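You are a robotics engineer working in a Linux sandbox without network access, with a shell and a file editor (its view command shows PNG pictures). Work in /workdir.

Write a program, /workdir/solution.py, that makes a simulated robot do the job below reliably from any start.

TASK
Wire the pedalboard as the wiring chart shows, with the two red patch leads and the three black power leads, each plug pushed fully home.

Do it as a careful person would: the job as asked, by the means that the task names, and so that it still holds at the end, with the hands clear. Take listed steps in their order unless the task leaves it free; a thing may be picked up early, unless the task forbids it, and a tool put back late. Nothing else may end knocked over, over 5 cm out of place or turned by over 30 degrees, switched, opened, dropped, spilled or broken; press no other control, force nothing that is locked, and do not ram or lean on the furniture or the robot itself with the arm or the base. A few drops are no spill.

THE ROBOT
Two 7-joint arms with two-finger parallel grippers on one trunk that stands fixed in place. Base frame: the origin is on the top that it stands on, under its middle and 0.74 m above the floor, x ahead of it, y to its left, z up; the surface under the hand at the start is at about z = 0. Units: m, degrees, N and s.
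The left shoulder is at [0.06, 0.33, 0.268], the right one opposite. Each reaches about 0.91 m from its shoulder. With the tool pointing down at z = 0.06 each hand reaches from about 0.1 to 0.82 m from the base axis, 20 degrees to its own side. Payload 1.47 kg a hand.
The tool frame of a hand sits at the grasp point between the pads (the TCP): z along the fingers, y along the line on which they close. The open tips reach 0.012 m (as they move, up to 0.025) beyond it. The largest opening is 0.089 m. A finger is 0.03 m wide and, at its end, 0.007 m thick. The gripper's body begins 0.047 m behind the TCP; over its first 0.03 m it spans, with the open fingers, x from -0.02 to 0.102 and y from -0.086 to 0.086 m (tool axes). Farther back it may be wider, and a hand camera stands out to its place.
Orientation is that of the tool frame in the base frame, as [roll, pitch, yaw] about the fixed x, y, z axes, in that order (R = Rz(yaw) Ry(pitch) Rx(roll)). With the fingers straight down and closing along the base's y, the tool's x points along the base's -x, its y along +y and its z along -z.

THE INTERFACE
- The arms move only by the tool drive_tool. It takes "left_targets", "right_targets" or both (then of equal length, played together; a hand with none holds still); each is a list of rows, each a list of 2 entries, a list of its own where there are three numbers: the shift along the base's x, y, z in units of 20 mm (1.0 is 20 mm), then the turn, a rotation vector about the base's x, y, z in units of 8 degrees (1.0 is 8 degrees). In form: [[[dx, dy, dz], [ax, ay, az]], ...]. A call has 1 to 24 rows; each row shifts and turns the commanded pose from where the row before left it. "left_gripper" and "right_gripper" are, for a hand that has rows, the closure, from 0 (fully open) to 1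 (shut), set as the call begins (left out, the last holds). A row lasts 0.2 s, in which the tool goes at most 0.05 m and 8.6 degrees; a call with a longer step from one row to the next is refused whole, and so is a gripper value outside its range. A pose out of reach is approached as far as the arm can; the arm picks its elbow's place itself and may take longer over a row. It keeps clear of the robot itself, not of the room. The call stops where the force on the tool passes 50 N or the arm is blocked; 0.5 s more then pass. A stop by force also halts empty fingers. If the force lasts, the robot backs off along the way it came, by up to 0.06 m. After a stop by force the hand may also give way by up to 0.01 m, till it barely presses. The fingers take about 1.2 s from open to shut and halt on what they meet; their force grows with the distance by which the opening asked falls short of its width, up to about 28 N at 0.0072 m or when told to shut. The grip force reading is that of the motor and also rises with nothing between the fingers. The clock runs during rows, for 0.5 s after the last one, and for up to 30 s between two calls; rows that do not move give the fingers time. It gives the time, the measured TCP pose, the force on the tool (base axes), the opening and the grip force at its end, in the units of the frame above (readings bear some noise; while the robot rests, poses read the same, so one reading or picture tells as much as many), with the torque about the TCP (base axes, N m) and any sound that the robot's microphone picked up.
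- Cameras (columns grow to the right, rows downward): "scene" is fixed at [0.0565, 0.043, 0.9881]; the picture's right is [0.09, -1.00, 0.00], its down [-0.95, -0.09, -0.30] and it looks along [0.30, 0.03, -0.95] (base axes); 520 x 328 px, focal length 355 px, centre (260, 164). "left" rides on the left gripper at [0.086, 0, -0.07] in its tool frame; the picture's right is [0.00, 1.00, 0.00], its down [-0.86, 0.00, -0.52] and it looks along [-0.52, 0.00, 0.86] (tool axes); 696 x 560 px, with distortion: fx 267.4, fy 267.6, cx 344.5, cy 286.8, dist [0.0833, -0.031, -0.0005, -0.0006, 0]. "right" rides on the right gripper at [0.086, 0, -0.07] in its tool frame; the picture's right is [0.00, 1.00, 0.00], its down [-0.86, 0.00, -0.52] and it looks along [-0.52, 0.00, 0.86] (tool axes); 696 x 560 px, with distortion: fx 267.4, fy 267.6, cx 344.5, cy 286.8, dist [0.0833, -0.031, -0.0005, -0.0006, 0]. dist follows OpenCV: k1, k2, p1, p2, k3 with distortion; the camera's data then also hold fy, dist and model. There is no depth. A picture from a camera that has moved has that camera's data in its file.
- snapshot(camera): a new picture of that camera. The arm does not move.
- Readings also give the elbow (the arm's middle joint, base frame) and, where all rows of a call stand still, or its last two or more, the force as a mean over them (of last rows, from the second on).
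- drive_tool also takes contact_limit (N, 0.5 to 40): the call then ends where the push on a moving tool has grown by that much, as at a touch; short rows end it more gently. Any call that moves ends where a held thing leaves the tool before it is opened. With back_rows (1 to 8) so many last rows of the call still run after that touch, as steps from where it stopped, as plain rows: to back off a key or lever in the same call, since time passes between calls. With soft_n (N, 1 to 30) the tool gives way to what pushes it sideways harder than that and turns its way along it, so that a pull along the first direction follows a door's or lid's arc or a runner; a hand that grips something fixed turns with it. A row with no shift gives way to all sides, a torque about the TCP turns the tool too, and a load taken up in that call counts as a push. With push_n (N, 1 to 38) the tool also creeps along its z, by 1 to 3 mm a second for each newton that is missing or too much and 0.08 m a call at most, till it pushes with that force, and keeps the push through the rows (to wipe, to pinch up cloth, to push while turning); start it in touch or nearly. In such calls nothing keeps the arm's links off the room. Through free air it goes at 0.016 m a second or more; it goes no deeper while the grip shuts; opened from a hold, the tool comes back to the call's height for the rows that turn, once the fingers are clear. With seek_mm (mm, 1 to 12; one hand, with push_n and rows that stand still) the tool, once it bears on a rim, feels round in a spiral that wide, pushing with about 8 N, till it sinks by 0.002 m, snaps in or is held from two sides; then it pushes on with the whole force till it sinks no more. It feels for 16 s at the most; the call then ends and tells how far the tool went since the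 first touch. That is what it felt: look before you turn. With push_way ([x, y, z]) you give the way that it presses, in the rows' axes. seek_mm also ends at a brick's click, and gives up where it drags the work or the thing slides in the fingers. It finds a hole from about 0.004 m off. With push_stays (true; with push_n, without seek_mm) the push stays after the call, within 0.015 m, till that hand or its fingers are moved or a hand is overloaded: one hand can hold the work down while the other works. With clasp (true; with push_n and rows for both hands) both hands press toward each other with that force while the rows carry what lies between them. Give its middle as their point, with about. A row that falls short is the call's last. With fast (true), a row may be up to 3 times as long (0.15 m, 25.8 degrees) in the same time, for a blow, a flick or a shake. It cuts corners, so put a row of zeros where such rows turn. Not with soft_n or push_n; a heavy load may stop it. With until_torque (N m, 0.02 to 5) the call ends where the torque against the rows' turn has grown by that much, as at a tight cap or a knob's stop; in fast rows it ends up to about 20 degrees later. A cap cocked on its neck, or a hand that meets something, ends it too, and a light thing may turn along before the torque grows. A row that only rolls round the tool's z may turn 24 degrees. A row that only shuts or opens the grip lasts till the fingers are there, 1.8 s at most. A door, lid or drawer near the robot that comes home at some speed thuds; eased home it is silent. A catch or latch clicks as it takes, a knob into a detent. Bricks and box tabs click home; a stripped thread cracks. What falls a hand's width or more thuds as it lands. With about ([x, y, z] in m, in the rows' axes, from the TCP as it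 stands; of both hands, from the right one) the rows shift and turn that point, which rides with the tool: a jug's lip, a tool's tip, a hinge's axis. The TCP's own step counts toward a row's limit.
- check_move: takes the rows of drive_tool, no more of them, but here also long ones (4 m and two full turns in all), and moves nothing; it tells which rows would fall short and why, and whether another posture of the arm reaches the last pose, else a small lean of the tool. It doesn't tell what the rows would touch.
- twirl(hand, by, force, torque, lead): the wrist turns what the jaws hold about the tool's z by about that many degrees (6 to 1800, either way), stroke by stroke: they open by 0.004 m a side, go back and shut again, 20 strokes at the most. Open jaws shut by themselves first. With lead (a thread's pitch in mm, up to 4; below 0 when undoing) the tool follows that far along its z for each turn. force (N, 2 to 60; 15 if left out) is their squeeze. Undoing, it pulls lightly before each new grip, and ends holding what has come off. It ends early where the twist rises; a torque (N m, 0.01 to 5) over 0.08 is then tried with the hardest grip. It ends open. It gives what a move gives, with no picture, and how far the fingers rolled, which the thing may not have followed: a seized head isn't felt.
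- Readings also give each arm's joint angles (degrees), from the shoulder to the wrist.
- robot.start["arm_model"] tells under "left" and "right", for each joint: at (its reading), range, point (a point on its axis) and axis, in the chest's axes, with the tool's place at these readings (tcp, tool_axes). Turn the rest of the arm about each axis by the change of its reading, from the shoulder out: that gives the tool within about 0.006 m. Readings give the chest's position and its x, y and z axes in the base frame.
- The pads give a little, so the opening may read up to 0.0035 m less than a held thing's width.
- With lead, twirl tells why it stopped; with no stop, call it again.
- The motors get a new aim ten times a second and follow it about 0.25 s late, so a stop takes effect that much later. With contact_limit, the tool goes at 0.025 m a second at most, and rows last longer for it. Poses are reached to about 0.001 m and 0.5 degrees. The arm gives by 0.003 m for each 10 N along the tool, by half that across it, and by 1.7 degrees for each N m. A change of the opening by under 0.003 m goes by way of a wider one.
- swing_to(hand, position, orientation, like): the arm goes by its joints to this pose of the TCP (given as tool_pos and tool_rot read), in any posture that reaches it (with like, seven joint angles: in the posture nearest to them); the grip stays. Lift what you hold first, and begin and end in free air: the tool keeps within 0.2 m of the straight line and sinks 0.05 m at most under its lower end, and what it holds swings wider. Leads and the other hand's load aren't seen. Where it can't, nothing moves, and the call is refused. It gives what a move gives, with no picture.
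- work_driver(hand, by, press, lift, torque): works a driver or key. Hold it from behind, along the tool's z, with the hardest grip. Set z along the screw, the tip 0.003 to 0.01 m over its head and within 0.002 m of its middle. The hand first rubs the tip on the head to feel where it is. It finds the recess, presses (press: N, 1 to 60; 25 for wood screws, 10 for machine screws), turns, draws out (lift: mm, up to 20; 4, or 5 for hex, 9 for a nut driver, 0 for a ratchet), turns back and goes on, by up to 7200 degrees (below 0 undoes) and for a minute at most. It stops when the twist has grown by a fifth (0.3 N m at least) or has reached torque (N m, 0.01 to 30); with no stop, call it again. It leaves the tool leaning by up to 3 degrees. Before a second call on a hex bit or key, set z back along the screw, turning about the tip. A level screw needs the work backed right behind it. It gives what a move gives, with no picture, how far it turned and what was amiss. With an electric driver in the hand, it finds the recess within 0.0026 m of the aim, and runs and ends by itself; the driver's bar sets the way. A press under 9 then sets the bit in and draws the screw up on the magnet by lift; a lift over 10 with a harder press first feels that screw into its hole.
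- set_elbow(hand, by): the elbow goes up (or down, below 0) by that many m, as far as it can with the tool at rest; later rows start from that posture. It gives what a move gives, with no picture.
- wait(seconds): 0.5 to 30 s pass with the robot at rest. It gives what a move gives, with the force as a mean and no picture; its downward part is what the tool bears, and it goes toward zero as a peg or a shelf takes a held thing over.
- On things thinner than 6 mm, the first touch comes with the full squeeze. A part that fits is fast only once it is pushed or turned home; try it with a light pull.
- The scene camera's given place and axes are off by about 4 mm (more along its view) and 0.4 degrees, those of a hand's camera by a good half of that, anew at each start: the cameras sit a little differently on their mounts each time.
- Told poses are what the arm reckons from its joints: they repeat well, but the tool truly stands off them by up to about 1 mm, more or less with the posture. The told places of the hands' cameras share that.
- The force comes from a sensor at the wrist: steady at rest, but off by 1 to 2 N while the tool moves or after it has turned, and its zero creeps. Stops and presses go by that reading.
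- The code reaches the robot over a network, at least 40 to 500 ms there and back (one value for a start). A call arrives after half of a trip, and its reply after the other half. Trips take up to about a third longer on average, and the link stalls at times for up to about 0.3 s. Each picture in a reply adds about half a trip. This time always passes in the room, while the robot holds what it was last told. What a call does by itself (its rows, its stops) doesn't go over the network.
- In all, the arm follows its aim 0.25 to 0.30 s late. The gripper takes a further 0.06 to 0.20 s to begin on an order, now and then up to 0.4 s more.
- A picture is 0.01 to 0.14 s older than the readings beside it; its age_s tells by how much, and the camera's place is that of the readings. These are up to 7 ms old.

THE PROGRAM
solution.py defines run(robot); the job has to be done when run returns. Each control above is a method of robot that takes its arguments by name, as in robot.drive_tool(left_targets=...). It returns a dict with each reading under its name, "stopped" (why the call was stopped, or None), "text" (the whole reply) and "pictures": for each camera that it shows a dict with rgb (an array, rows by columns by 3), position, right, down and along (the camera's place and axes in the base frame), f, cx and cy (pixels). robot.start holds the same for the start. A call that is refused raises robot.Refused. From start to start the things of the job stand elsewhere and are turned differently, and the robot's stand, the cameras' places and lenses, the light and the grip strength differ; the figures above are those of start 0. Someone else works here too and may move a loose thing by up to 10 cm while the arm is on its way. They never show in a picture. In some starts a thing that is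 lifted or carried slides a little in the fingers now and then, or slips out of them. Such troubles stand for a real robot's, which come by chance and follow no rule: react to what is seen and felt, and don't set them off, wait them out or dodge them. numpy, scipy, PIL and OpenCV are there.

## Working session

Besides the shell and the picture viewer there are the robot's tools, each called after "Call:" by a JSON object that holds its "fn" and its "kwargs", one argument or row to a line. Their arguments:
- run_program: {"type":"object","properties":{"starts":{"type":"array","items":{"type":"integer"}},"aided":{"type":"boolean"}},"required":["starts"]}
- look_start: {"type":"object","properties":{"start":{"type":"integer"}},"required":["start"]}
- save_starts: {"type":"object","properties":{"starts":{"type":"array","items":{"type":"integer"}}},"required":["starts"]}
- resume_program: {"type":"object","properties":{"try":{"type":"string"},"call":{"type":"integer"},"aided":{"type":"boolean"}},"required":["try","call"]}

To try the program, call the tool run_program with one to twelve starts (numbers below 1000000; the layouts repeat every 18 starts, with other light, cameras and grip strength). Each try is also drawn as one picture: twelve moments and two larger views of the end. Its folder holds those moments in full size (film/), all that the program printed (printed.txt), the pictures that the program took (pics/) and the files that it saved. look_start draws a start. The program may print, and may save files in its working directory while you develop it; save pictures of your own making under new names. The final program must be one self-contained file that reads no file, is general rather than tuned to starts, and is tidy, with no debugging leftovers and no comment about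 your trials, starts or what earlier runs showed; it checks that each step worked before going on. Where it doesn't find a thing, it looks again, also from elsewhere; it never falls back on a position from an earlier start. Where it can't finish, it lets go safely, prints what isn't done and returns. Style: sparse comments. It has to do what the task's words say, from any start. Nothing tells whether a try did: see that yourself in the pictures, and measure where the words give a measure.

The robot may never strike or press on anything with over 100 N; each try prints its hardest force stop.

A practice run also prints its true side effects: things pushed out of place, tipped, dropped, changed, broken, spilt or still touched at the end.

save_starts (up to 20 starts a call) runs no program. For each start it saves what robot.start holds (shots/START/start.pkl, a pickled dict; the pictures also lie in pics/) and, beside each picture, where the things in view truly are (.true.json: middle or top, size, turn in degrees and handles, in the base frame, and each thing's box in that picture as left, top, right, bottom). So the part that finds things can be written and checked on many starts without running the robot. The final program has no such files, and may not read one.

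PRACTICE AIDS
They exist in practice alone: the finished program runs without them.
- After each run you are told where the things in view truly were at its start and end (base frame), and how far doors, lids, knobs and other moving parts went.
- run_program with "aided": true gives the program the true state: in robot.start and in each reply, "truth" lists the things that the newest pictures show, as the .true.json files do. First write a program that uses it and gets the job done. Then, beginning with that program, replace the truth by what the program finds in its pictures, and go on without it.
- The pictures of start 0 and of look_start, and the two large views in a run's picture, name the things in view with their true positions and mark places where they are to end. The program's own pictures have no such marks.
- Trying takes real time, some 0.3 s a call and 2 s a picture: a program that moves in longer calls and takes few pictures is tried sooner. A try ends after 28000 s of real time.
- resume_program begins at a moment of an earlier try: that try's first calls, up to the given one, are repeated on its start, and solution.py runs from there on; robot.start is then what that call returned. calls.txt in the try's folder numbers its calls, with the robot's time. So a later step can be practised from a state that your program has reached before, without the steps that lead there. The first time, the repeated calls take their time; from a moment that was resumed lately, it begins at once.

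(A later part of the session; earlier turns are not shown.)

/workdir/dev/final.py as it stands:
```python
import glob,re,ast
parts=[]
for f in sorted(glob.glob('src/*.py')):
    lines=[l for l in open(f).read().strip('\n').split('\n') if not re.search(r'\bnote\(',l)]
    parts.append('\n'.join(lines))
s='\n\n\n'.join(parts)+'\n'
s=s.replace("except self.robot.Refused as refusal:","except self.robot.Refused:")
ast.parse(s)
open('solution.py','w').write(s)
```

View /workdir/runs/028_start126/film.png

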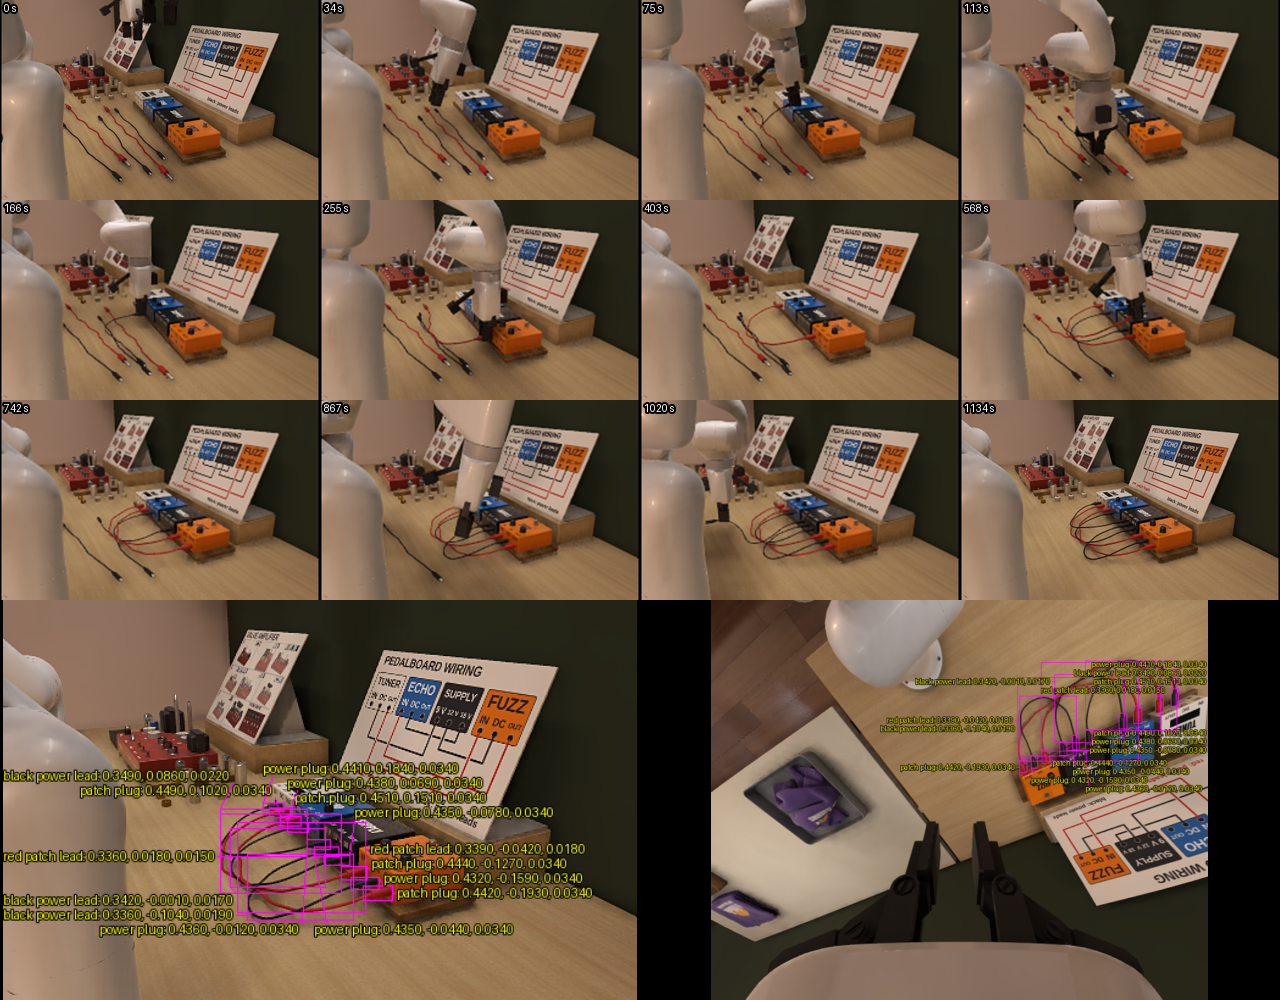

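```bash
cd /workdir && python dev/final.py && awk 'length>140' solution.py; python -c "import solution" && rm -rf __pycache__; python -m pyflakes solution.py 2>&1 | head; grep -n -E "note|open\(|pickle|truth" solution.py; wc -l solution.py; cp solution.py dev/solution_v9.py; md5sum solution.py; diff dev/solution_v8.py solution.py; sed -n 76,420p solution.py
```

```text
python3.13: No module named pyflakes
1721 solution.py
feb5a2c1fc67fd3bb77f4dba65216cf5  solution.py
1162c1162
<         self.tugged = False
---
>         self.in_doubt = False
1174c1174
<             self.tugged = True
---
>             self.in_doubt = True
1501a1502,1510
>     def is_in_hole(self):
>         """Whether the held plug's pin, once it no longer bears on anything ahead, is felt to be held from both sides."""
>         here, loads = self.arms.aim[self.hand], []
>         here = here.shifted(-0.003 * heading(here.yaw))
>         for side in (1, -1, 0):
>             self.arms.move(self.hand, here.shifted(0.0018 * side * beside(here.yaw)), loaded=True)
>             loads.append(self.arms.force(self.hand) @ beside(here.yaw))
>         return loads[1] - loads[0] > 3
> 
1503c1512,1514
<         """Brings the held plug before its jack and pushes it home; after a miss the hand feels for the hole."""
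---
>         """Brings the held plug before its jack and pushes it home; after a miss the hand feels for the hole.
> 
>         Returns whether it snapped in. If it didn't, the jack seems to have kept it all the same."""
1518c1529
<             if entered and not snapped:
---
>             if entered and not snapped and self.is_in_hole():
1525c1536
<                 return
---
>                 return True
1527,1528c1538,1541
<             self.move(ready.shifted(-0.004 * way), ready, step=0.005, rest=1, loaded=True)
<             if stopped_at > 0:
---
>             withdrawn = arms.move(hand, ready.shifted(-0.004 * way), ready, step=0.005, rest=1, loaded=True, contact_limit=8)
>             if arms.gap(hand) < 0.006 or (not withdrawn and self.depth(home) > -kind.pin):
>                 return False
>             if stopped_at > 0 or not withdrawn:
1543c1556
<         self.insert(kind, jack, grip)
---
>         self.in_doubt = not self.insert(kind, jack, grip)
1547a1561,1563
>         if self.in_doubt:
>             self.views = [self.overview()]
>             self.reseat(jack)
1582c1598
<         self.tugged = not self.arms.move(self.hand, *(pose.turned(turn) for pose in way), step=0.005, contact_limit=5, loaded=True)
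---
>         self.in_doubt = not self.arms.move(self.hand, *(pose.turned(turn) for pose in way), step=0.005, contact_limit=5, loaded=True)
1672,1674c1688,1690
<                 self.tugged |= self.arms.heard("pop")
<                 if self.open_links() and not (self.tugged and self.seated):
<                     self.tugged, pushed = False, []
---
>                 self.in_doubt |= self.arms.heard("pop")
>                 if self.open_links() and not (self.in_doubt and self.seated):
>                     self.in_doubt, pushed = False, []
1683c1699
<                     self.tugged = False
---
>                     self.in_doubt = False

class View:
    """A hand camera's picture, its colours taken relative to the table's."""

    def __init__(self, picture, gap, shift=np.zeros(3)):
        self.rgb = np.asarray(picture["rgb"], np.float32)
        self.axes = np.array([picture["right"], picture["down"], picture["along"]], float)
        self.place = np.array(picture["position"], float) + shift @ self.axes
        self.focal = np.array([picture["f"], picture.get("fy", picture["f"])], float)
        self.centre = np.array([picture["cx"], picture["cy"]], float)
        self.dist = np.array(picture.get("dist", np.zeros(5)), float)
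        self.free = self._clear_of_hand(gap)
        red, green, blue = np.moveaxis(self.rgb + 1, -1, 0)
        wood = (self.free > 0) & (red > 45) & (abs(green / red - 0.78) < 0.13) & (abs(blue / red - 0.54) < 0.14)
        self.wood = np.median(self.rgb[wood], axis=0) if wood.sum() > 500 else np.array([165.0, 128.0, 87.0])
        self.tone = ((self.rgb + 1) / self.wood).astype(np.float32)

    def _clear_of_hand(self, gap):
        free = np.ones(self.rgb.shape[:2], np.float32)
        free[482:] = 0
        half = gap / 2
        tip = finger_reach(gap)
        for side in (-1, 1):
            outline = [(x, side * (half + y), z) for x in (-0.019, 0.019)
                       for y, z in ((-0.003, tip + 0.003), (0.011, tip + 0.003), (-0.003, tip - 0.04), (0.02, tip - 0.035))]
            link = [(x, side * (half + y), tip + z) for x in (-0.021, 0.021)
                    for y, z in ((0.0, -0.03), (0.018, -0.028), (0.04, -0.06), (0.0, -0.06), (0.045, -0.075))]
            for part in (outline, link):
                uv = self.pixels((np.array(part) - CAMERA_AT) @ CAMERA_AXES.T)
                cv2.fillConvexPoly(free, cv2.convexHull(np.clip(uv, -2000, 2000).astype(np.int32)), 0)
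        return free

    def pixels(self, local):
        depth = np.maximum(local[..., 2], 1e-4)
        x, y = local[..., 0] / depth, local[..., 1] / depth
        r2 = np.minimum(x * x + y * y, 3.2)
        k1, k2, p1, p2, k3 = self.dist
        gain = 1 + r2 * (k1 + r2 * (k2 + r2 * k3))
        return np.stack([x * gain + 2 * p1 * x * y + p2 * (r2 + 2 * x * x),
                         y * gain + p1 * (r2 + 2 * y * y) + 2 * p2 * x * y], -1) * self.focal + self.centre

    def project(self, points):
        return np.clip(self.pixels((np.asarray(points) - self.place) @ self.axes.T), -1e4, 1e4).astype(np.float32)

    def at(self, image, points, outside=0.0):
        return sample(image, self.project(points), outside)

    def on_plane(self, points, height):
        """Where the lines of sight through these points meet a level plane."""
        rays = np.asarray(points) - self.place
        return self.place + rays * ((height - self.place[2]) / rays[..., 2:])

    def sees(self, points):
        return self.at(self.free, points) > 0.99

    @cached_property
    def shade(self):
        return np.log(self.rgb.max(axis=-1) + 12)

    def paints(self):
        """How much each pixel looks like each box's paint."""
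        red, green, blue = np.moveaxis(self.tone, -1, 0)
        white = ramp(blue / red, 1.15, 1.4) * ramp(blue / red, 2.6, 2.0) * ramp(green, 0.7, 1.0)
        blues = ramp(blue / red, 2.3, 4.0) * ramp(blue, 0.4, 0.7)
        black = ramp(green, 0.6, 0.35) * ramp(blue / red, 0.9, 1.25) * ramp(blue / red, 3.2, 2.2)
        orange = ramp(blue / red, 0.7, 0.25) * ramp(green / red, 0.40, 0.50) * ramp(green / red, 0.88, 0.76)
        return [paint * self.free for paint in (white, blues, black, orange)]

    @cached_property
    def layers(self):
        """Per pixel: how red, how black, and how unlike the bare table it is."""
        wood, red, _ = np.moveaxis(self.tone @ UNMIX, -1, 0)
        bright = np.maximum(self.tone[..., 1], 0.05)
        bare = ((abs(wood / bright - 1) < 0.4) & (abs(red / bright) < 0.12) & (bright > 0.35)) * self.free
        small = cv2.resize(np.dstack([bright * bare, bare]).astype(np.float32), None, fx=0.25, fy=0.25, interpolation=cv2.INTER_AREA)
        spread = sum(cv2.GaussianBlur(small, (0, 0), sigma) * weight for sigma, weight in ((4, 1), (14, 0.05)))
        light = cv2.resize((spread[..., 0] + 1e-5) / (spread[..., 1] + 1e-5), bright.shape[::-1])
        redness = ramp(red / light, 0.10, 0.55) * ramp(red / np.maximum(self.tone[..., 0], 0.1), 0.15, 0.5)
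        foreign = ramp(cv2.GaussianBlur(wood, (0, 0), 0.7) / light, 0.62, 0.2)
        dark = ramp(self.tone[..., 0] / light, 0.72, 0.36)
        sheen = ramp(foreign, 0.6, 1.0) * ramp(self.tone[..., 0] / light, 1.0, 0.7)
        black = np.maximum(dark, sheen) * (1 - ramp(redness, 0.15, 0.6))
        return np.dstack([redness, black, np.maximum(np.maximum(redness, black), foreign)])

    def finger_fit(self, gap):
        """How well each finger's outline fits the picture, for each shift of the camera in SHIFTS."""
        tip, half = finger_reach(gap) + TIP_SEEN, gap / 2
        probes = []
        for side in (-1, 1):
            edges = [((0.015, side * (half + y), tip), (0, -1)) for y in np.linspace(0.003, 0.006, 8)]
            edges += [((0.015, side * (half + 0.007), tip - z), (side, 0)) for z in np.linspace(0.002, 0.016, 6)]
            edges += [((x, side * half, tip), (-side, 0)) for x in np.linspace(-0.012, 0.01, 6)]
            for point, out in edges:
                local = (np.array(point) - CAMERA_AT) @ CAMERA_AXES.T
                uv = self.pixels(local - SHIFTS)
                probes.append([uv + np.multiply(out, 1.2), uv - np.multiply(out, 1.2)])
        shade = cv2.GaussianBlur(self.tone[..., 0], (0, 0), 0.6)
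        outer, inner = np.moveaxis(sample(shade, np.array(probes)), 1, 0)
        return np.clip(outer - inner, -0.2, 0.8).reshape(2, -1, len(SHIFTS)).mean(axis=1)


def finger_reach(gap):
    """How far the fingertips stand beyond the TCP at this opening."""
    return np.interp(gap, [0.0, 0.015, 0.027, 0.036, 0.045, 0.062, 0.089], [0.0246, 0.0255, 0.0254, 0.0247, 0.024, 0.021, 0.0128])


@dataclass
class Board:
    """origin lies under the middle of the row of jacks; yaw is the way in which plugs go in."""
    origin: np.ndarray
    yaw: float

    def world(self, local):
        return self.origin + np.asarray(local, float) @ self.axes()

    def local(self, points):
        return (np.asarray(points) - self.origin) @ self.axes().T

    def axes(self):
        return np.array([heading(self.yaw), beside(self.yaw), UP])

    def jack(self, number):
        return self.world([0, JACK_ALONG[number], JACK_Z])

    def moved(self, ahead, along, turn):
        return Board(self.world([ahead, along, 0]), self.yaw + turn)

    def apart(self, other):
        return max(np.linalg.norm(self.jack(j) - other.jack(j)) for j in (0, 11))


def box_middle(box):
    return (1.5 - box) * BOX_PITCH


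def rough_board(views):
    """The best place for the four painted tops, over the whole table."""
    step = 0.004
    axis = np.arange(-0.5, 0.5, step)
    plane = np.stack([*np.meshgrid(axis + 0.45, axis, indexing="ij"), np.full((len(axis),) * 2, BOX_TOP)], -1)
    paints = [view.paints() for view in views]
    seen = sum(view.sees(plane).astype(np.float32) for view in views)
    maps = [sum(view.at(paint[box], plane) for view, paint in zip(views, paints)) / np.maximum(seen, 1) for box in range(4)]
    middle = (len(axis) - 1) / 2
    best = (-np.inf, None)
    for yaw in np.radians(np.arange(-80, 81, 2.5)):
        turn = cv2.getRotationMatrix2D((middle, middle), -np.degrees(yaw), 1)
        score = 0
        for box, weight in enumerate((0.7, 1.2, 0.7, 1.2)):
            turned = cv2.warpAffine(maps[box].astype(np.float32), turn, (len(axis),) * 2)
            inside = cv2.blur(turned, (25, 27))
            around = cv2.blur(turned, (35, 27)) * 35 / 10 - inside * 25 / 10
            around += np.roll(cv2.blur(turned, (25, 7)), -17, axis=0)
            score = score + weight * np.roll(inside - 0.4 * around, -round(box_middle(box) / step), axis=1)
        row, column = np.unravel_index(np.argmax(score), score.shape)
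        if score[row, column] > best[0]:
            centre = np.array([0.45 - step / 2, -step / 2, 0])
            centre = centre + ((row - middle) * heading(yaw) + (column - middle) * beside(yaw)) * step
            best = (score[row, column], Board(centre - heading(yaw) * BOX_DEPTH / 2, yaw))
    return best[1]


def box_edges(box):
    """Points on a box's edges and the ways out of it there, in the board's axes."""
    spread = np.linspace(0.08, 0.92, 14)[:, None]
    left, right = box_middle(box) + BOX_WIDTH / 2, box_middle(box) - BOX_WIDTH / 2
    edges = [((BOX_DEPTH, left, BOX_TOP), (BOX_DEPTH, right, BOX_TOP), (1, 0, 0)),
             ((0, left, BOX_TOP), (0, right, BOX_TOP), (-1, 0, 0)),
             ((0, left, BOX_FOOT), (0, right, BOX_FOOT), (-0.7, 0, -0.7))]
    for side, way in ((left, 1), (right, -1)):
        edges.append(((0, side, BOX_TOP), (BOX_DEPTH, side, BOX_TOP), (0, way, 0)))
    points = np.concatenate([np.array(a) * (1 - spread) + np.array(b) * spread for a, b, _ in edges])
    return points, np.repeat([way for _, _, way in edges], len(spread), axis=0)


def fit_board(views, board):
    """Fits the boxes' outlines. Returns the board and how well its paint matches, from 0 to 1."""
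    paints = [view.paints() for view in views]
    edges = [box_edges(box) for box in range(4)]

    def misfit(change):
        trial = board.moved(change[0], change[1], change[2] / 0.2)
        total = 0.0
        for box, (points, out) in enumerate(edges):
            offsets = np.array([0.0012, 0.0026, 0.004])[:, None, None] * out
            probes = trial.world(np.stack([points - offsets, points + offsets]))
            for view, paint in zip(views, paints):
                uv = view.project(probes)
                inner, outer = sample(paint[box], uv)
                total += ((inner - outer) * (sample(view.free, uv).min(axis=(0, 1)) > 0.99)).sum()
        return -total

    def settled(change):
        simplex = change + np.vstack([np.zeros(3), np.eye(3) * 0.0015])
        return minimize(misfit, change, method="Nelder-Mead", options=dict(initial_simplex=simplex, xatol=2e-4, fatol=0.3, maxfev=120)).x

    steps = np.linspace(-0.016, 0.016, 13)
    along = min(steps, key=lambda along: misfit([0, along, 0]))
    trials = sorted((np.array([ahead, along, turn]) for ahead in steps for turn in steps[2:-2]), key=misfit)
    change = min(map(settled, trials[:5]), key=misfit)
    board = board.moved(change[0], change[1], change[2] / 0.2)
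    spots = np.array([(x, y, BOX_TOP) for x in np.linspace(0.01, 0.1, 8) for y in np.linspace(-0.04, 0.04, 8)])
    matches = []
    for box in range(4):
        points = board.world(spots + [0, box_middle(box), 0])
        seen = sum(view.sees(points).sum() for view in views)
        if seen > 15:
            matches.append(sum(view.at(paint[box], points).sum() for view, paint in zip(views, paints)) / seen)
    return board, float(np.mean(matches)) if len(matches) > 1 else 0.0


def spot_jack(view, board, jack, reach):
    """The pixel near its expected place that looks most like this empty jack, and how much it does."""
    angles = np.linspace(0, 2 * np.pi, 12, endpoint=False)
    circle = np.stack([0 * angles, np.cos(angles), np.sin(angles)], -1)
    centre = np.array([0, JACK_ALONG[jack], JACK_Z])
    rim = 0.0034 if jack % 3 == 1 and jack // 3 != 2 else 0.0039
    for step, half in ((0.0006, (reach, 0.7 * reach)), (0.0001, (0.0012, 0.0012))):
        along, up = np.meshgrid(*(np.arange(-h, h + step / 2, step) for h in half), indexing="ij")
        centres = centre + np.stack([0 * up, along, up], -1)
        hole, ring, face = (view.at(view.shade, board.world(centres[..., None, :] + circle * r)) for r in (0.0016, rim, rim + 0.0022))
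        if jack // 3 == 2:
            rise = 2.5 * (ring - np.maximum(hole, face - 0.1))
        else:
            rise = (ring + face) / 2 - hole - 0.5 * np.ptp(hole, axis=-1, keepdims=True)
        marks = ndimage.gaussian_filter(np.sort(rise, axis=-1)[..., :8].mean(axis=-1), 0.0004 / step, mode="nearest")
        centre = centres[np.unravel_index(np.argmax(marks), marks.shape)]
    clear = view.sees(board.world(centre + circle * 0.006)).all()
    return view.project(board.world(centre)), float(marks.max()) * clear


def fit_jacks(view, board, empty, reach=0.008, depth_error=1e-5):
    """Fits the board to its empty jacks. Returns it, the jacks that agree, and the camera's shift along its view."""
    spots = {jack: spot_jack(view, board, jack, reach) for jack in empty if view.sees(board.jack(jack))}
    jacks = np.array([jack for jack, (_, mark) in spots.items() if mark > 0.1], int)
    if not len(jacks):
        return board, [], 0.0
    pixels = np.array([spots[jack][0] for jack in jacks])
    places = np.array([(0, JACK_ALONG[jack], JACK_Z) for jack in jacks])

    def misses(change):
        points = board.moved(*change[:3]).world(places) + (JACK_SEEN - change[3]) * view.axes[2]
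        return view.pixels((points - view.place) @ view.axes.T) - pixels

    def solve(chosen):
        def residuals(change):
            return np.r_[misses(change)[chosen].ravel() / 0.4, change / [reach, reach, 0.025, depth_error]]
        return least_squares(residuals, np.zeros(4), loss="soft_l1", x_scale=0.001).x

    indices = range(len(jacks))
    trials = [solve([a, b]) for a in indices for b in indices if b - a in (0, min(len(jacks) // 2, 4))]
    change = min(trials, key=lambda c: np.minimum(np.linalg.norm(misses(c), axis=1), 2.5).sum() + np.linalg.norm(c[:2]) / reach)
    for limit in (3.0, 1.8):
        agree = np.linalg.norm(misses(change), axis=1) < limit
        change = solve(agree)
    return board.moved(*change[:3]), jacks[agree].tolist(), change[3]


CHART_SIZE = (840, 560)


def flatten_chart(view):
    """The chart's sheet seen square on, or None."""
    matrix = np.array([[view.focal[0], 0, view.centre[0]], [0, view.focal[1], view.centre[1]], [0, 0, 1]])
    rgb = cv2.undistort(view.rgb, matrix, view.dist) + 1
    smooth = cv2.GaussianBlur(rgb, (0, 0), 1.0)
    paper = np.percentile(smooth[:380, :, 2], 92)
    colour = np.median(smooth[:380][smooth[:380, :, 2] >= paper], axis=0)
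    bright = (smooth[..., 2] > 0.55 * colour[2]) & (smooth[..., 2] / smooth[..., 0] > 0.85 * colour[2] / colour[0])
    bright[440:] = False
    bright = cv2.morphologyEx(bright.astype(np.uint8), cv2.MORPH_OPEN, np.ones((2, 2), np.uint8))
    outlines, _ = cv2.findContours(bright, cv2.RETR_EXTERNAL, cv2.CHAIN_APPROX_NONE)
    if not outlines:
        return None
    outline = max(outlines, key=cv2.contourArea)[:, 0].astype(np.float32)
    if cv2.contourArea(outline) < 20000:
        return None
    corners = np.array([outline[np.argmax(outline @ way)] for way in ((1, 1), (-1, 1), (-1, -1), (1, -1))])
    sides = []
    for a, b in zip(corners, np.roll(corners, -1, axis=0)):
        way = (b - a) / np.linalg.norm(b - a)
        share = (outline - a) @ way / np.linalg.norm(b - a)
        near = (abs((outline - a) @ [-way[1], way[0]]) < 10) & (abs(share - 0.5) < 0.44)
        if near.sum() < 30:
            return None
        dx, dy, x, y = cv2.fitLine(outline[near], cv2.DIST_L1, 0, 0.01, 0.01).ravel()
        sides.append(np.cross([x, y, 1], [x + dx, y + dy, 1]))
    meets = np.array([np.cross(sides[k - 1], sides[k]) for k in range(4)])
    width, height = CHART_SIZE
    warp = cv2.getPerspectiveTransform((meets[:, :2] / meets[:, 2:]).astype(np.float32),
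                                       np.float32([(0, 0), (width, 0), (width, height), (0, height)]))
    return cv2.warpPerspective(rgb, warp, CHART_SIZE, flags=cv2.INTER_CUBIC)


def read_chart(view):
    """The chart's links as (kind, jack, jack), or None if it can't be read in this view."""
    sheet = flatten_chart(view)
    if sheet is None:
        return None
    paper = cv2.blur(cv2.dilate(cv2.GaussianBlur(sheet, (0, 0), 2), np.ones((31, 31))), (31, 31))
    shade = sheet / np.maximum(paper, 1)
    ink = shade[..., 1] < 0.62
    top, bottom = 272, 500
    drops = []
    for jack in range(12):
        column = round(119 + 202.3 * (jack // 3) + 60.5 * (jack % 3 - 1))
        strip = ink[top:bottom, column - 7:column + 8].any(axis=1)
        length = int(np.argmin(np.r_[strip, False]))
        if length > 12:
            patch = np.s_[top:top + length, column - 7:column + 8]
            red, green, _ = np.median(shade[patch][ink[patch]], axis=0)
            drops.append((jack, column, top + length - 4, PATCH if red > 1.5 * green else POWER))
    links = []
    for (a, left, level, kind), (b, right, other_level, other_kind) in itertools.combinations(drops, 2):
        if kind is other_kind and abs(level - other_level) < 9:
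            if ink[level - 8:level + 8, left:right].any(axis=0).mean() > 0.6:
                links.append((kind, a, b))
    used = [jack for _, *jacks in links for jack in jacks]
    fitting = all((kind is POWER) == (jack % 3 == 1 or jack // 3 == 2) for kind, *jacks in links for jack in jacks)
    complete = sorted(kind.name for kind, _, _ in links) == ["black"] * 3 + ["red"] * 2
    return links if complete and fitting and len(set(used)) == len(drops) == 10 else None


HOME_LENGTH, HOME_WITHIN = 0.028, 0.002


@dataclass
class Plug:
    """front is the middle of the body's front face; the pin points along yaw."""
    kind: Kind
    front: np.ndarray
    yaw: float
    score: float = 0.0
    jack: int = None

    def at(self, ahead):
        return self.front + heading(self.yaw) * ahead

    @property
    def middle(self):
        return self.at(-self.kind.body / 2)

    @property
    def tail(self):
        return self.at(-self.kind.body - self.kind.relief)
```

```bash
cd /workdir && sed -n 420,830p solution.py
```

```text
        return self.at(-self.kind.body - self.kind.relief)


def plug_scores(view, kind, fronts, yaws):
    """How much the picture looks like a level plug at each of these places."""
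    axis = np.stack([np.cos(yaws), np.sin(yaws), 0 * yaws], -1)
    sight = fronts - view.place
    across = np.cross(axis, sight)
    across /= np.linalg.norm(across, axis=-1, keepdims=True)
    slant = abs((sight * axis).sum(-1)) / np.linalg.norm(np.cross(axis, sight), axis=-1)
    r, length, pin = kind.radius, kind.body, kind.pin
    bulge = slant[:, None, None] * r

    def pixels(aheads, sides, outward=0):
        ahead = np.array(aheads)[None, :, None] + outward * bulge
        points = fronts[:, None, None] + ahead[..., None] * axis[:, None, None]
        return view.project(points + np.array(sides)[None, None, :, None] * across[:, None, None])

    def look(aheads, sides, outward=0):
        uv = pixels(aheads, sides, outward)
        values = sample(view.layers, uv)
        hidden = sample(view.free, uv) < 0.5
        values[hidden] = 0.4
        return values[..., kind.layer], values[..., 1 - kind.layer], values[..., 2]

    stations = np.linspace(-length + 0.0015, -0.0015, 8)
    own, other, _ = look(stations, [-r + 0.0014, 0, r - 0.0014])
    filled = np.minimum(own + 0.6 * other, 1)
    body = 0.5 * filled.mean(axis=1).min(axis=1) + 0.25 * filled.min(axis=2).mean(axis=1) + 0.25 * own.mean(axis=(1, 2))
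    flanks = look(stations, [-r - 0.0018, r + 0.0018])[0].mean(axis=1)
    shoulders = look([0.002, 0.004], [-r + 0.0004, r - 0.0004], 0.5)[0].mean(axis=1)
    neck = look([-length - 0.003, -length - 0.006, -length - 0.009], [-r - 0.0003, r + 0.0003], -0.5)[0].mean(axis=1)
    own, other, _ = look(-length - np.array([0.002, 0.005, 0.008, 0.012, 0.016, 0.02, 0.024]), [-0.0015, 0, 0.0015])
    tail = np.minimum(own + 0.6 * other, 1).max(axis=2).mean(axis=1)
    own, _, anything = look(np.linspace(0.003, pin - 0.003, 4), [0])
    metal = (anything - own * (kind is PATCH)).mean(axis=(1, 2))
    beyond = look(np.array([0.014, 0.018, 0.022]), [-r * 0.7, 0, r * 0.7])[0].max(axis=2).mean(axis=1)
    clutter = sum(weight * (0.7 * pair.min(axis=1) + 0.3 * pair.max(axis=1))
                  for weight, pair in ((0.6, flanks), (0.35, shoulders), (0.25, neck)))
    # The pin is paler than the strain relief, which tells the ends apart where cables lie at both.
    ends = np.linspace(0.0025, 0.0075, 4)
    fore, aft = (sample(view.tone, pixels(end, [-0.0014, 0, 0.0014]), 1.0)[..., 2].mean(axis=(1, 2)) for end in (ends, -length - ends))
    paler = np.log(fore / aft)
    doubt = 0.3 * beyond * (1 - 0.85 * metal * ramp(paler, 0.2, 0.6)) + 0.45 * ramp(paler, 0.25, -0.35)
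    return body * (0.45 + 0.4 * tail + 0.15 * metal) - clutter - doubt


def refine_plug(view, plug):
    """Climbs to the best fit nearby."""
    steps = np.array(list(itertools.product((0, -1, 1), repeat=3)), float)
    middle, yaw, half = plug.middle, plug.yaw, plug.kind.body / 2
    for size in (0.002, 0.002, 0.001, 0.001, 0.0005, 0.0005, 0.00025):
        yaws = yaw + steps[:, 2] * size * 35
        middles = middle + size * (steps[:, :1] * heading(yaw) + 0.6 * steps[:, 1:2] * beside(yaw))
        scores = plug_scores(view, plug.kind, middles + half * np.stack([np.cos(yaws), np.sin(yaws), 0 * yaws], -1), yaws)
        best = np.argmax(scores)
        middle, yaw = middles[best], yaws[best]
    return Plug(plug.kind, middle + half * heading(yaw), wrap(yaw), float(scores[best]))


def polish_plug(view, plug):
    """The best of several climbs, since a cable alongside may hold a single one askew."""
    starts = [Plug(plug.kind, plug.front + aside * beside(plug.yaw), plug.yaw + turn)
              for aside in (0, -0.002, 0.002) for turn in (0, -0.2, 0.2)]
    return max((refine_plug(view, start) for start in starts), key=lambda fit: fit.score)


def behind_board(view, board, points):
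    """True where the line of sight to a point passes through a box, or the point lies under the board."""
    local, eye = board.local(points), board.local(view.place)
    hidden = (abs(local[..., 1]) < PLATE_HALF - 0.003) & (local[..., 0] > PLATE_FRONT + 0.002) & (local[..., 0] < PLATE_BACK)
    for height in (BOX_FOOT, 0.042, BOX_TOP):
        share = (height - local[..., 2]) / (eye[2] - local[..., 2])
        x, y = (local[..., k] + share * (eye[k] - local[..., k]) for k in (0, 1))
        hidden |= (share > 0) & (abs(y) < 0.222) & (x > -0.001) & (x < BOX_DEPTH + 0.002)
    return hidden


def find_plugs(view, board, kind, centre, half_size, floor=0.25):
    """The plugs that lie on the table in a rectangle, in the board's axes about a centre, the best first."""
    step = 0.0015
    grid = np.meshgrid(*(np.arange(-half, half, step) for half in half_size), indexing="ij")
    points = np.array([*centre[:2], kind.radius]) + np.stack([*grid, 0 * grid[0]], -1) @ board.axes()
    colour = view.at(view.layers, points)[..., kind.layer] * view.sees(points) * ~behind_board(view, board, points)
    colour *= np.hypot(points[..., 0], points[..., 1]) > TRUNK_FOOT
    thick = cv2.GaussianBlur(colour, (0, 0), 0.55 * kind.radius / step)
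    wide = cv2.GaussianBlur(colour, (0, 0), 2.5 * kind.radius / step)
    thick[(thick < 0.6) | (wide > 0.72)] = 0
    seeds = []
    while len(seeds) < 150 and thick.max() > 0:
        row, column = np.unravel_index(np.argmax(thick), thick.shape)
        seeds.append(points[row, column])
        cv2.circle(thick, (int(column), int(row)), 3, 0, -1)
    if not seeds:
        return []
    turns = np.linspace(-np.pi, np.pi, 36, endpoint=False)
    yaws = np.tile(turns, len(seeds))
    fronts = np.repeat(seeds, len(turns), axis=0) + kind.body / 2 * np.stack([np.cos(yaws), np.sin(yaws), 0 * yaws], -1)
    scores = plug_scores(view, kind, fronts, yaws)
    tried, found = [], []
    for k in np.argsort(-scores)[:300]:
        rough = Plug(kind, fronts[k], yaws[k])
        if scores[k] < floor - 0.3 or len(tried) >= 30:
            break
        if all(np.linalg.norm(rough.middle - p.middle) > 0.012 or abs(wrap(rough.yaw - p.yaw)) > 0.4 for p in tried):
            tried.append(rough)
            found.append(refine_plug(view, rough))
    plugs = []
    for plug in sorted(found, key=lambda p: -p.score):
        if plug.score > floor and not any(overlap(plug, other) for other in plugs):
            plugs.append(plug)
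    return plugs


def overlap(a, b):
    """Whether two fits claim the same body."""
    spots = np.linspace(0.15, 0.85, 8)
    first, second = (np.array([p.at(-p.kind.body * s) for s in spots]) for p in (a, b))
    return (np.linalg.norm(first[:, None] - second, axis=-1).min(axis=1) < 0.0065).mean() > 0.3


def shoulder(view, board, jack, kind):
    """Where the body of the plug in this jack ends: how far before the face, and how far to the left. None if there is no plug."""
    way, step = heading(board.yaw), 0.0005
    across = np.cross(way, board.jack(jack) - view.place)
    across /= np.linalg.norm(across)
    lengths, drifts = np.arange(0.008, 0.072, step), np.arange(-0.009, 0.0091, step)
    sides = drifts[:, None] + np.array([-1, 0, 1]) * (kind.radius - 0.0011)
    layers = view.at(view.layers, board.jack(jack) - lengths[:, None, None, None] * way + sides[..., None] * across)
    filled = np.minimum(layers[..., kind.layer] + 0.5 * layers[..., 1 - kind.layer], 1)
    body, flanks = filled.min(axis=-1), filled[..., ::2].mean(axis=-1)
    ends = np.arange(28, round((kind.pin + 0.024) / step))
    marks = np.array([0.6 * body[end - 24:end].mean(axis=0) + 0.4 * flanks[end - 5:end].mean(axis=0) - flanks[end:end + 6].mean(axis=0)
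                      for end in ends])
    end, drift = np.unravel_index(np.argmax(marks), marks.shape)
    return (lengths[ends[end]], drifts[drift] / (across @ beside(board.yaw))) if marks.max() > 0.25 else None


def standing_out(view, board, seated):
    """How far each plug that is seen stands out of its jack. Plugs that are home end on one line."""
    near = [jack for jack in seated if abs(JACK_ALONG[jack] - board.local(view.place)[1]) < 0.2]
    found = {jack: place[0] for jack in near if (place := shoulder(view, board, jack, seated[jack]))}
    lengths, alongs = np.array(list(found.values())), JACK_ALONG[list(found)]
    lines = [HOME_LENGTH + offset + slope * alongs for offset in np.linspace(-0.004, 0.004, 33) for slope in np.linspace(-0.03, 0.03, 25)]
    line = min(lines, key=lambda line: (abs(np.clip(lengths - line, -0.003, 0.0012)) + 0.1 * abs(line - HOME_LENGTH)).sum())
    return dict(zip(found, lengths - line))


TRACE_STEP = 0.004


@dataclass(eq=False)
class Lead:
    """path runs from the first end's tail to the second's; an end that wasn't found is None."""
    kind: Kind
    ends: list
    path: np.ndarray
    cost: float

    def reversed(self):
        return Lead(self.kind, self.ends[::-1], self.path[::-1], self.cost)

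    def seated_at(self):
        return next((end.jack for end in self.ends if end is not None and end.jack is not None), None)

    def shift_from(self, other):
        """From 0 to 2: how many of its ends lie elsewhere than another lead's."""
        def apart(a, b):
            return 0.5 if a is None or b is None else min(np.linalg.norm(a.middle - b.middle) / 0.04, 1)
        return min(sum(map(apart, self.ends, ends)) for ends in (other.ends, other.ends[::-1]))


class Tracer:
    """Follows the cables of one colour over the table."""
    CELL = 0.001

    def __init__(self, views, board, kind):
        self.views, self.board, self.kind = views, board, kind
        self.corner = np.array([-0.42, -0.5])
        grid = np.meshgrid(np.arange(0, 0.62, self.CELL), np.arange(0, 1.0, self.CELL))
        points = board.world(np.stack([grid[0] + self.corner[0], grid[1] + self.corner[1], 0 * grid[0] + kind.cable_radius], -1))
        self.cost = np.full(points.shape[:2], 0.5, np.float32)
        for view in reversed(views):
            layers = view.at(view.layers, points)
            own = cv2.GaussianBlur(layers[..., kind.layer], (0, 0), 0.9)
            broad = cv2.morphologyEx(own, cv2.MORPH_OPEN, cv2.getStructuringElement(cv2.MORPH_ELLIPSE, (17, 17)))
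            cover = cv2.dilate(layers[..., 1 - kind.layer], np.ones((3, 3)))
            seen = view.sees(points) & ~behind_board(view, board, points)
            crests = own[seen & (own - broad > 0.25) & (own > 0.93 * cv2.dilate(own, np.ones((3, 3))))]
            strong = np.clip(np.percentile(crests, 40), 0.5, 0.85) if len(crests) else 0.85
            cost = np.minimum(1 - np.minimum((own - 0.6 * broad) / strong, 1), 1 - 0.6 * cover)
            self.cost[seen] = cost[seen]

    def _start(self, plug):
        view = self.views[0]
        tail, back = self.board.local(view.on_plane([plug.tail, plug.tail - 0.01 * heading(plug.yaw)], self.kind.cable_radius))[:, :2]
        return tail, np.arctan2(*(back - tail)[::-1])

    def _grow(self, plug):
        """Beam search for smooth paths along the colour; one (places, headings, costs, parents) for each step."""
        place, way = self._start(plug)
        sideways, turned = (grid.ravel() for grid in np.meshgrid(np.linspace(-0.003, 0.003, 7), np.linspace(-0.3, 0.3, 5)))
        places = place + sideways[:, None] * beside(way)[:2]
        steps = [(places, way + turned, (sideways / 0.003) ** 2 * 0.3 + turned ** 2 * 4, None)]
        turns = np.array([-0.55, -0.36, -0.22, -0.12, -0.05, 0, 0.05, 0.12, 0.22, 0.36, 0.55])
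        astray = np.zeros(len(places))
        for _ in range(round(1.12 * self.kind.cable / TRACE_STEP)):
            places, ways, costs, _ = steps[-1]
            parents = np.repeat(np.arange(len(ways)), len(turns))
            turn = np.tile(turns, len(ways))
            ways = ways[parents] + turn
            ahead = TRACE_STEP * np.stack([np.cos(ways), np.sin(ways)], -1)
            places = places[parents] + ahead
            miss = sample(self.cost, (np.stack([places, places - ahead / 2]) - self.corner) / self.CELL, 0.7).mean(axis=0)
            costs = costs[parents] + miss + np.minimum(9 * turn ** 2, 2.4 * abs(turn))
            astray = 0.75 * astray[parents] + miss
            order = np.argsort(costs + 3 * astray)
            cells = np.c_[places / 0.0016, wrap(ways) / 0.1][order].round() @ [1e6, 1e3, 1]
            keep = order[np.sort(np.unique(cells, return_index=True)[1])[:900]]
            steps.append((places[keep], ways[keep], costs[keep], parents[keep]))
            astray = astray[keep]
        return steps

    def _path(self, steps, count, index):
        path = []
        for places, _, _, parents in steps[count::-1]:
            path.append([*places[index], self.kind.cable_radius])
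            index = index if parents is None else parents[index]
        return self.board.world(path[::-1])

    def leads_from(self, plug, others):
        """The best lead from a plug to each of the others, and last the best one with an open end."""
        steps = self._grow(plug)
        full = self.kind.cable / TRACE_STEP
        leads = []
        for other in others:
            place, way = self._start(other)
            best = (np.inf, 0, 0)
            for count in range(round(0.75 * full), len(steps)):
                places, ways, costs, _ = steps[count]
                total = costs + 1.5 * np.linalg.norm(places - place, axis=1) / TRACE_STEP + 3 * abs(wrap(ways - way - np.pi))
                best = min(best, (total.min() + ((count / full - 1) / 0.04) ** 2, count, int(np.argmin(total))))
            leads.append(Lead(self.kind, [plug, other], self._path(steps, *best[1:]), best[0]))
        costs = steps[round(full)][2]
        return leads + [Lead(self.kind, [plug, None], self._path(steps, round(full), np.argmin(costs)), costs.min())]


def pair_up(tracer, plugs, count, earlier):
    """The likeliest leads, as many as count, between these plugs. Plugs that sit in jacks are all used."""
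    singles, pairs = [], {}
    for a, plug in enumerate(plugs):
        others = [b for b in range(len(plugs)) if b != a]
        *joined, single = tracer.leads_from(plug, [plugs[b] for b in others])
        singles.append(single)
        for b, lead in zip(others, joined):
            key = (min(a, b), max(a, b))
            if key not in pairs or lead.cost < pairs[key].cost:
                pairs[key] = lead

    def price(lead):
        doubt = sum(45 if plug is None else 60 * (1 - plug.score) for plug in lead.ends)
        return lead.cost + doubt + 8 * min((lead.shift_from(old) for old in earlier), default=0)

    def finds_mate(k):
        return any(k in key and lead.cost < singles[k].cost + 10 for key, lead in pairs.items())

    single_prices = [price(lead) + 50 * finds_mate(k) for k, lead in enumerate(singles)]
    pair_prices = {key: price(lead) for key, lead in pairs.items()}

    def best(left, wanted):
        if not left or not wanted:
            return 150 * wanted + 1000 * sum(plugs[k].jack is not None for k in left), []
        a, rest = left[0], left[1:]
        cost, leads = best(rest, wanted)
        choices = [(cost + 1000 * (plugs[a].jack is not None), leads)]
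        cost, leads = best(rest, wanted - 1)
        choices.append((cost + single_prices[a], [singles[a]] + leads))
        for b in rest:
            if plugs[a].jack is None or plugs[b].jack is None:
                cost, leads = best([k for k in rest if k != b], wanted - 1)
                choices.append((cost + pair_prices[a, b], [pairs[a, b]] + leads))
        return min(choices, key=lambda choice: choice[0])

    return best(list(range(len(plugs))), count)[1]


OUT_OF_REACH = 10


@dataclass
class Pose:
    """A TCP pose. With no pitch or roll the fingers point down and the camera looks towards yaw."""
    place: np.ndarray
    yaw: float
    pitch: float = 0.0
    roll: float = 0.0

    def rotation(self):
        return Rotation.from_euler("ZYX", [self.yaw, -self.pitch, self.roll]) * Rotation.from_euler("y", np.pi)

    def numbers(self):
        return np.r_[self.place, self.yaw, self.pitch, self.roll]

    def shifted(self, shift):
        return Pose(self.place + shift, self.yaw, self.pitch, self.roll)

    def turned(self, yaw=0.0, pitch=0.0):
        return Pose(self.place, self.yaw + yaw, self.pitch + pitch, self.roll)

    def point(self, in_tool):
        return self.place + self.rotation().apply(in_tool)

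    @staticmethod
    def of(numbers):
        return Pose(np.array(numbers[:3]), *numbers[3:])

    @staticmethod
    def putting(in_tool, place, yaw, pitch=0.0, roll=0.0):
        """The pose that brings a point of the tool to a place."""
        pose = Pose(np.zeros(3), yaw, pitch, roll)
        return pose.shifted(place - pose.point(in_tool))


def at_height(pose, height):
    return pose.shifted((height - pose.place[2]) * UP)


def course_through(waypoints, step, turn=0.13):
    course = [waypoints[0]]
    for start, goal in zip(waypoints, waypoints[1:]):
        change = goal.numbers() - start.numbers()
        count = max(1, int(np.ceil(max(np.linalg.norm(change[:3]) / step, np.linalg.norm(change[3:]) / turn))))
        course += [Pose.of(start.numbers() + change * (k + 1) / count) for k in range(count)]
    return course


class Chain:
    """An arm's kinematics, worked for many postures at once."""

    def __init__(self, start, hand):
        model, chest = start["arm_model"][hand], np.array(start["chest axes"])
        points = start["chest position"] + np.array([*model["point"], model["tcp"]]) @ chest
        self.shoulder, self.links = points[0], np.diff(points, axis=0)
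        self.axes = np.array(model["axis"]) @ chest
        self.tool = (np.array(model["tool_axes"]) @ chest).T
        self.at = np.radians(model["at"])
        self.low, self.high = np.radians(model["range"]).T
        self.side = SIDES[hand]

    def _settle(self, joints, pose, rounds):
        """Reaches a pose with the least motion of the joints, as the robot does. Returns the angles, the joints' places and the miss."""
        rotation = pose.rotation().as_matrix()
        for _ in range(rounds):
            steps = Rotation.from_rotvec(((joints - self.at)[..., None] * self.axes).reshape(-1, 3)).as_matrix()
            turns = list(itertools.accumulate(steps.reshape(-1, 7, 3, 3).swapaxes(0, 1), np.matmul))
            links, axes = (np.einsum("knij,kj->nki", turns, vectors) for vectors in (self.links, self.axes))
            ends = self.shoulder + np.cumsum(links, axis=1)
            jacobian = np.concatenate([np.cross(axes, ends[:, -1:] - ends + links), axes], axis=2)
            twist = Rotation.from_matrix(rotation @ (turns[-1] @ self.tool).swapaxes(1, 2)).as_rotvec()
            miss = np.c_[pose.place - ends[:, -1], twist]
            step = (jacobian @ np.linalg.solve(jacobian.swapaxes(1, 2) @ jacobian + 1e-6 * np.eye(6), miss[..., None]))[..., 0]
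            joints = joints + step / np.maximum(np.linalg.norm(step, axis=1, keepdims=True) / 0.4, 1)
        return joints, ends - links, np.linalg.norm(miss, axis=1)

    def _discomfort(self, joints, places, board):
        """High near the joints' ends, with the elbow out to the side, and with the arm near the trunk or behind the board."""
        margin = np.minimum(joints - self.low, self.high - joints).min(axis=-1)
        margin = np.minimum(margin, joints[..., 5] - 0.05)
        elbow, wrist = places[..., 3, :], places[..., 6, :]
        arm, upper = wrist - self.shoulder, elbow - self.shoulder
        aside = np.cross(arm, upper)[..., 2] / np.linalg.norm(arm[..., :2], axis=-1)
        trunk = np.min([np.linalg.norm((elbow + share * (wrist - elbow))[..., :2], axis=-1) for share in (0, 0.35, 0.7, 1)], axis=0)
        cost = ramp(margin, 0.25, 0.05) + 3 * abs(aside) + 0.2 * abs(joints[..., 2]) + ramp(trunk, 0.17, 0.11)
        barred = (margin < 0.05) | (abs(aside) > 0.22) | (trunk < 0.11)
        if board is not None:
            barred |= board.local(np.stack([elbow, wrist]))[..., 0].max(axis=0) > 0.16
        return cost + OUT_OF_REACH * barred

    def posture(self, waypoints, board):
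        """The joint angles from which the arm follows these waypoints with most ease, and what that costs."""
        x, y, _ = waypoints[0].place - self.shoulder
        bearing = self.side * np.arctan2(y, x)
        joints = np.array([(-bearing - swivel, lean, swivel, 2.0, 0, 1.2, self.side * waypoints[0].yaw - bearing - np.pi)
                           for lean in (-0.5, 0, 0.5) for swivel in np.linspace(-1.5, 1.5, 11)])
        states = []
        for pose in course_through(waypoints, 0.04, 0.2):
            states.append(self._settle(states[-1][0] if states else joints, pose, 3 if states else 20))
        joints, places, misses = map(np.array, zip(*states))
        roll = joints[..., 6]
        roll -= 2 * np.pi * np.round((roll.max(axis=0) + roll.min(axis=0)) / (4 * np.pi))
        costs = (self._discomfort(joints, places, board) + OUT_OF_REACH * (misses > 0.002)).max(axis=0)
        return joints[0, np.argmin(costs)], costs.min()


class Arms:
    """Moves the hands through waypoints and keeps track of what they were told."""
    FULL_GAP = 0.0888

    def __init__(self, robot):
        self.robot = robot
        self.reading = robot.start
        self.sounds = ""
        self.chains = {hand: Chain(robot.start, hand) for hand in HANDS}
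        self.aim = {hand: self._measured(hand, 0.0) for hand in HANDS}
        self.camera_shift = {hand: np.zeros(3) for hand in HANDS}

    def _measured(self, hand, near):
        turned = Rotation.from_euler("xyz", self.reading[f"{hand}_tool_rot"], degrees=True)
        yaw, pitch, roll = (turned * Rotation.from_euler("y", -np.pi)).as_euler("ZYX")
        return Pose(np.array(self.reading[f"{hand}_tool_pos"], float), near + wrap(yaw - near), -pitch, roll)
```

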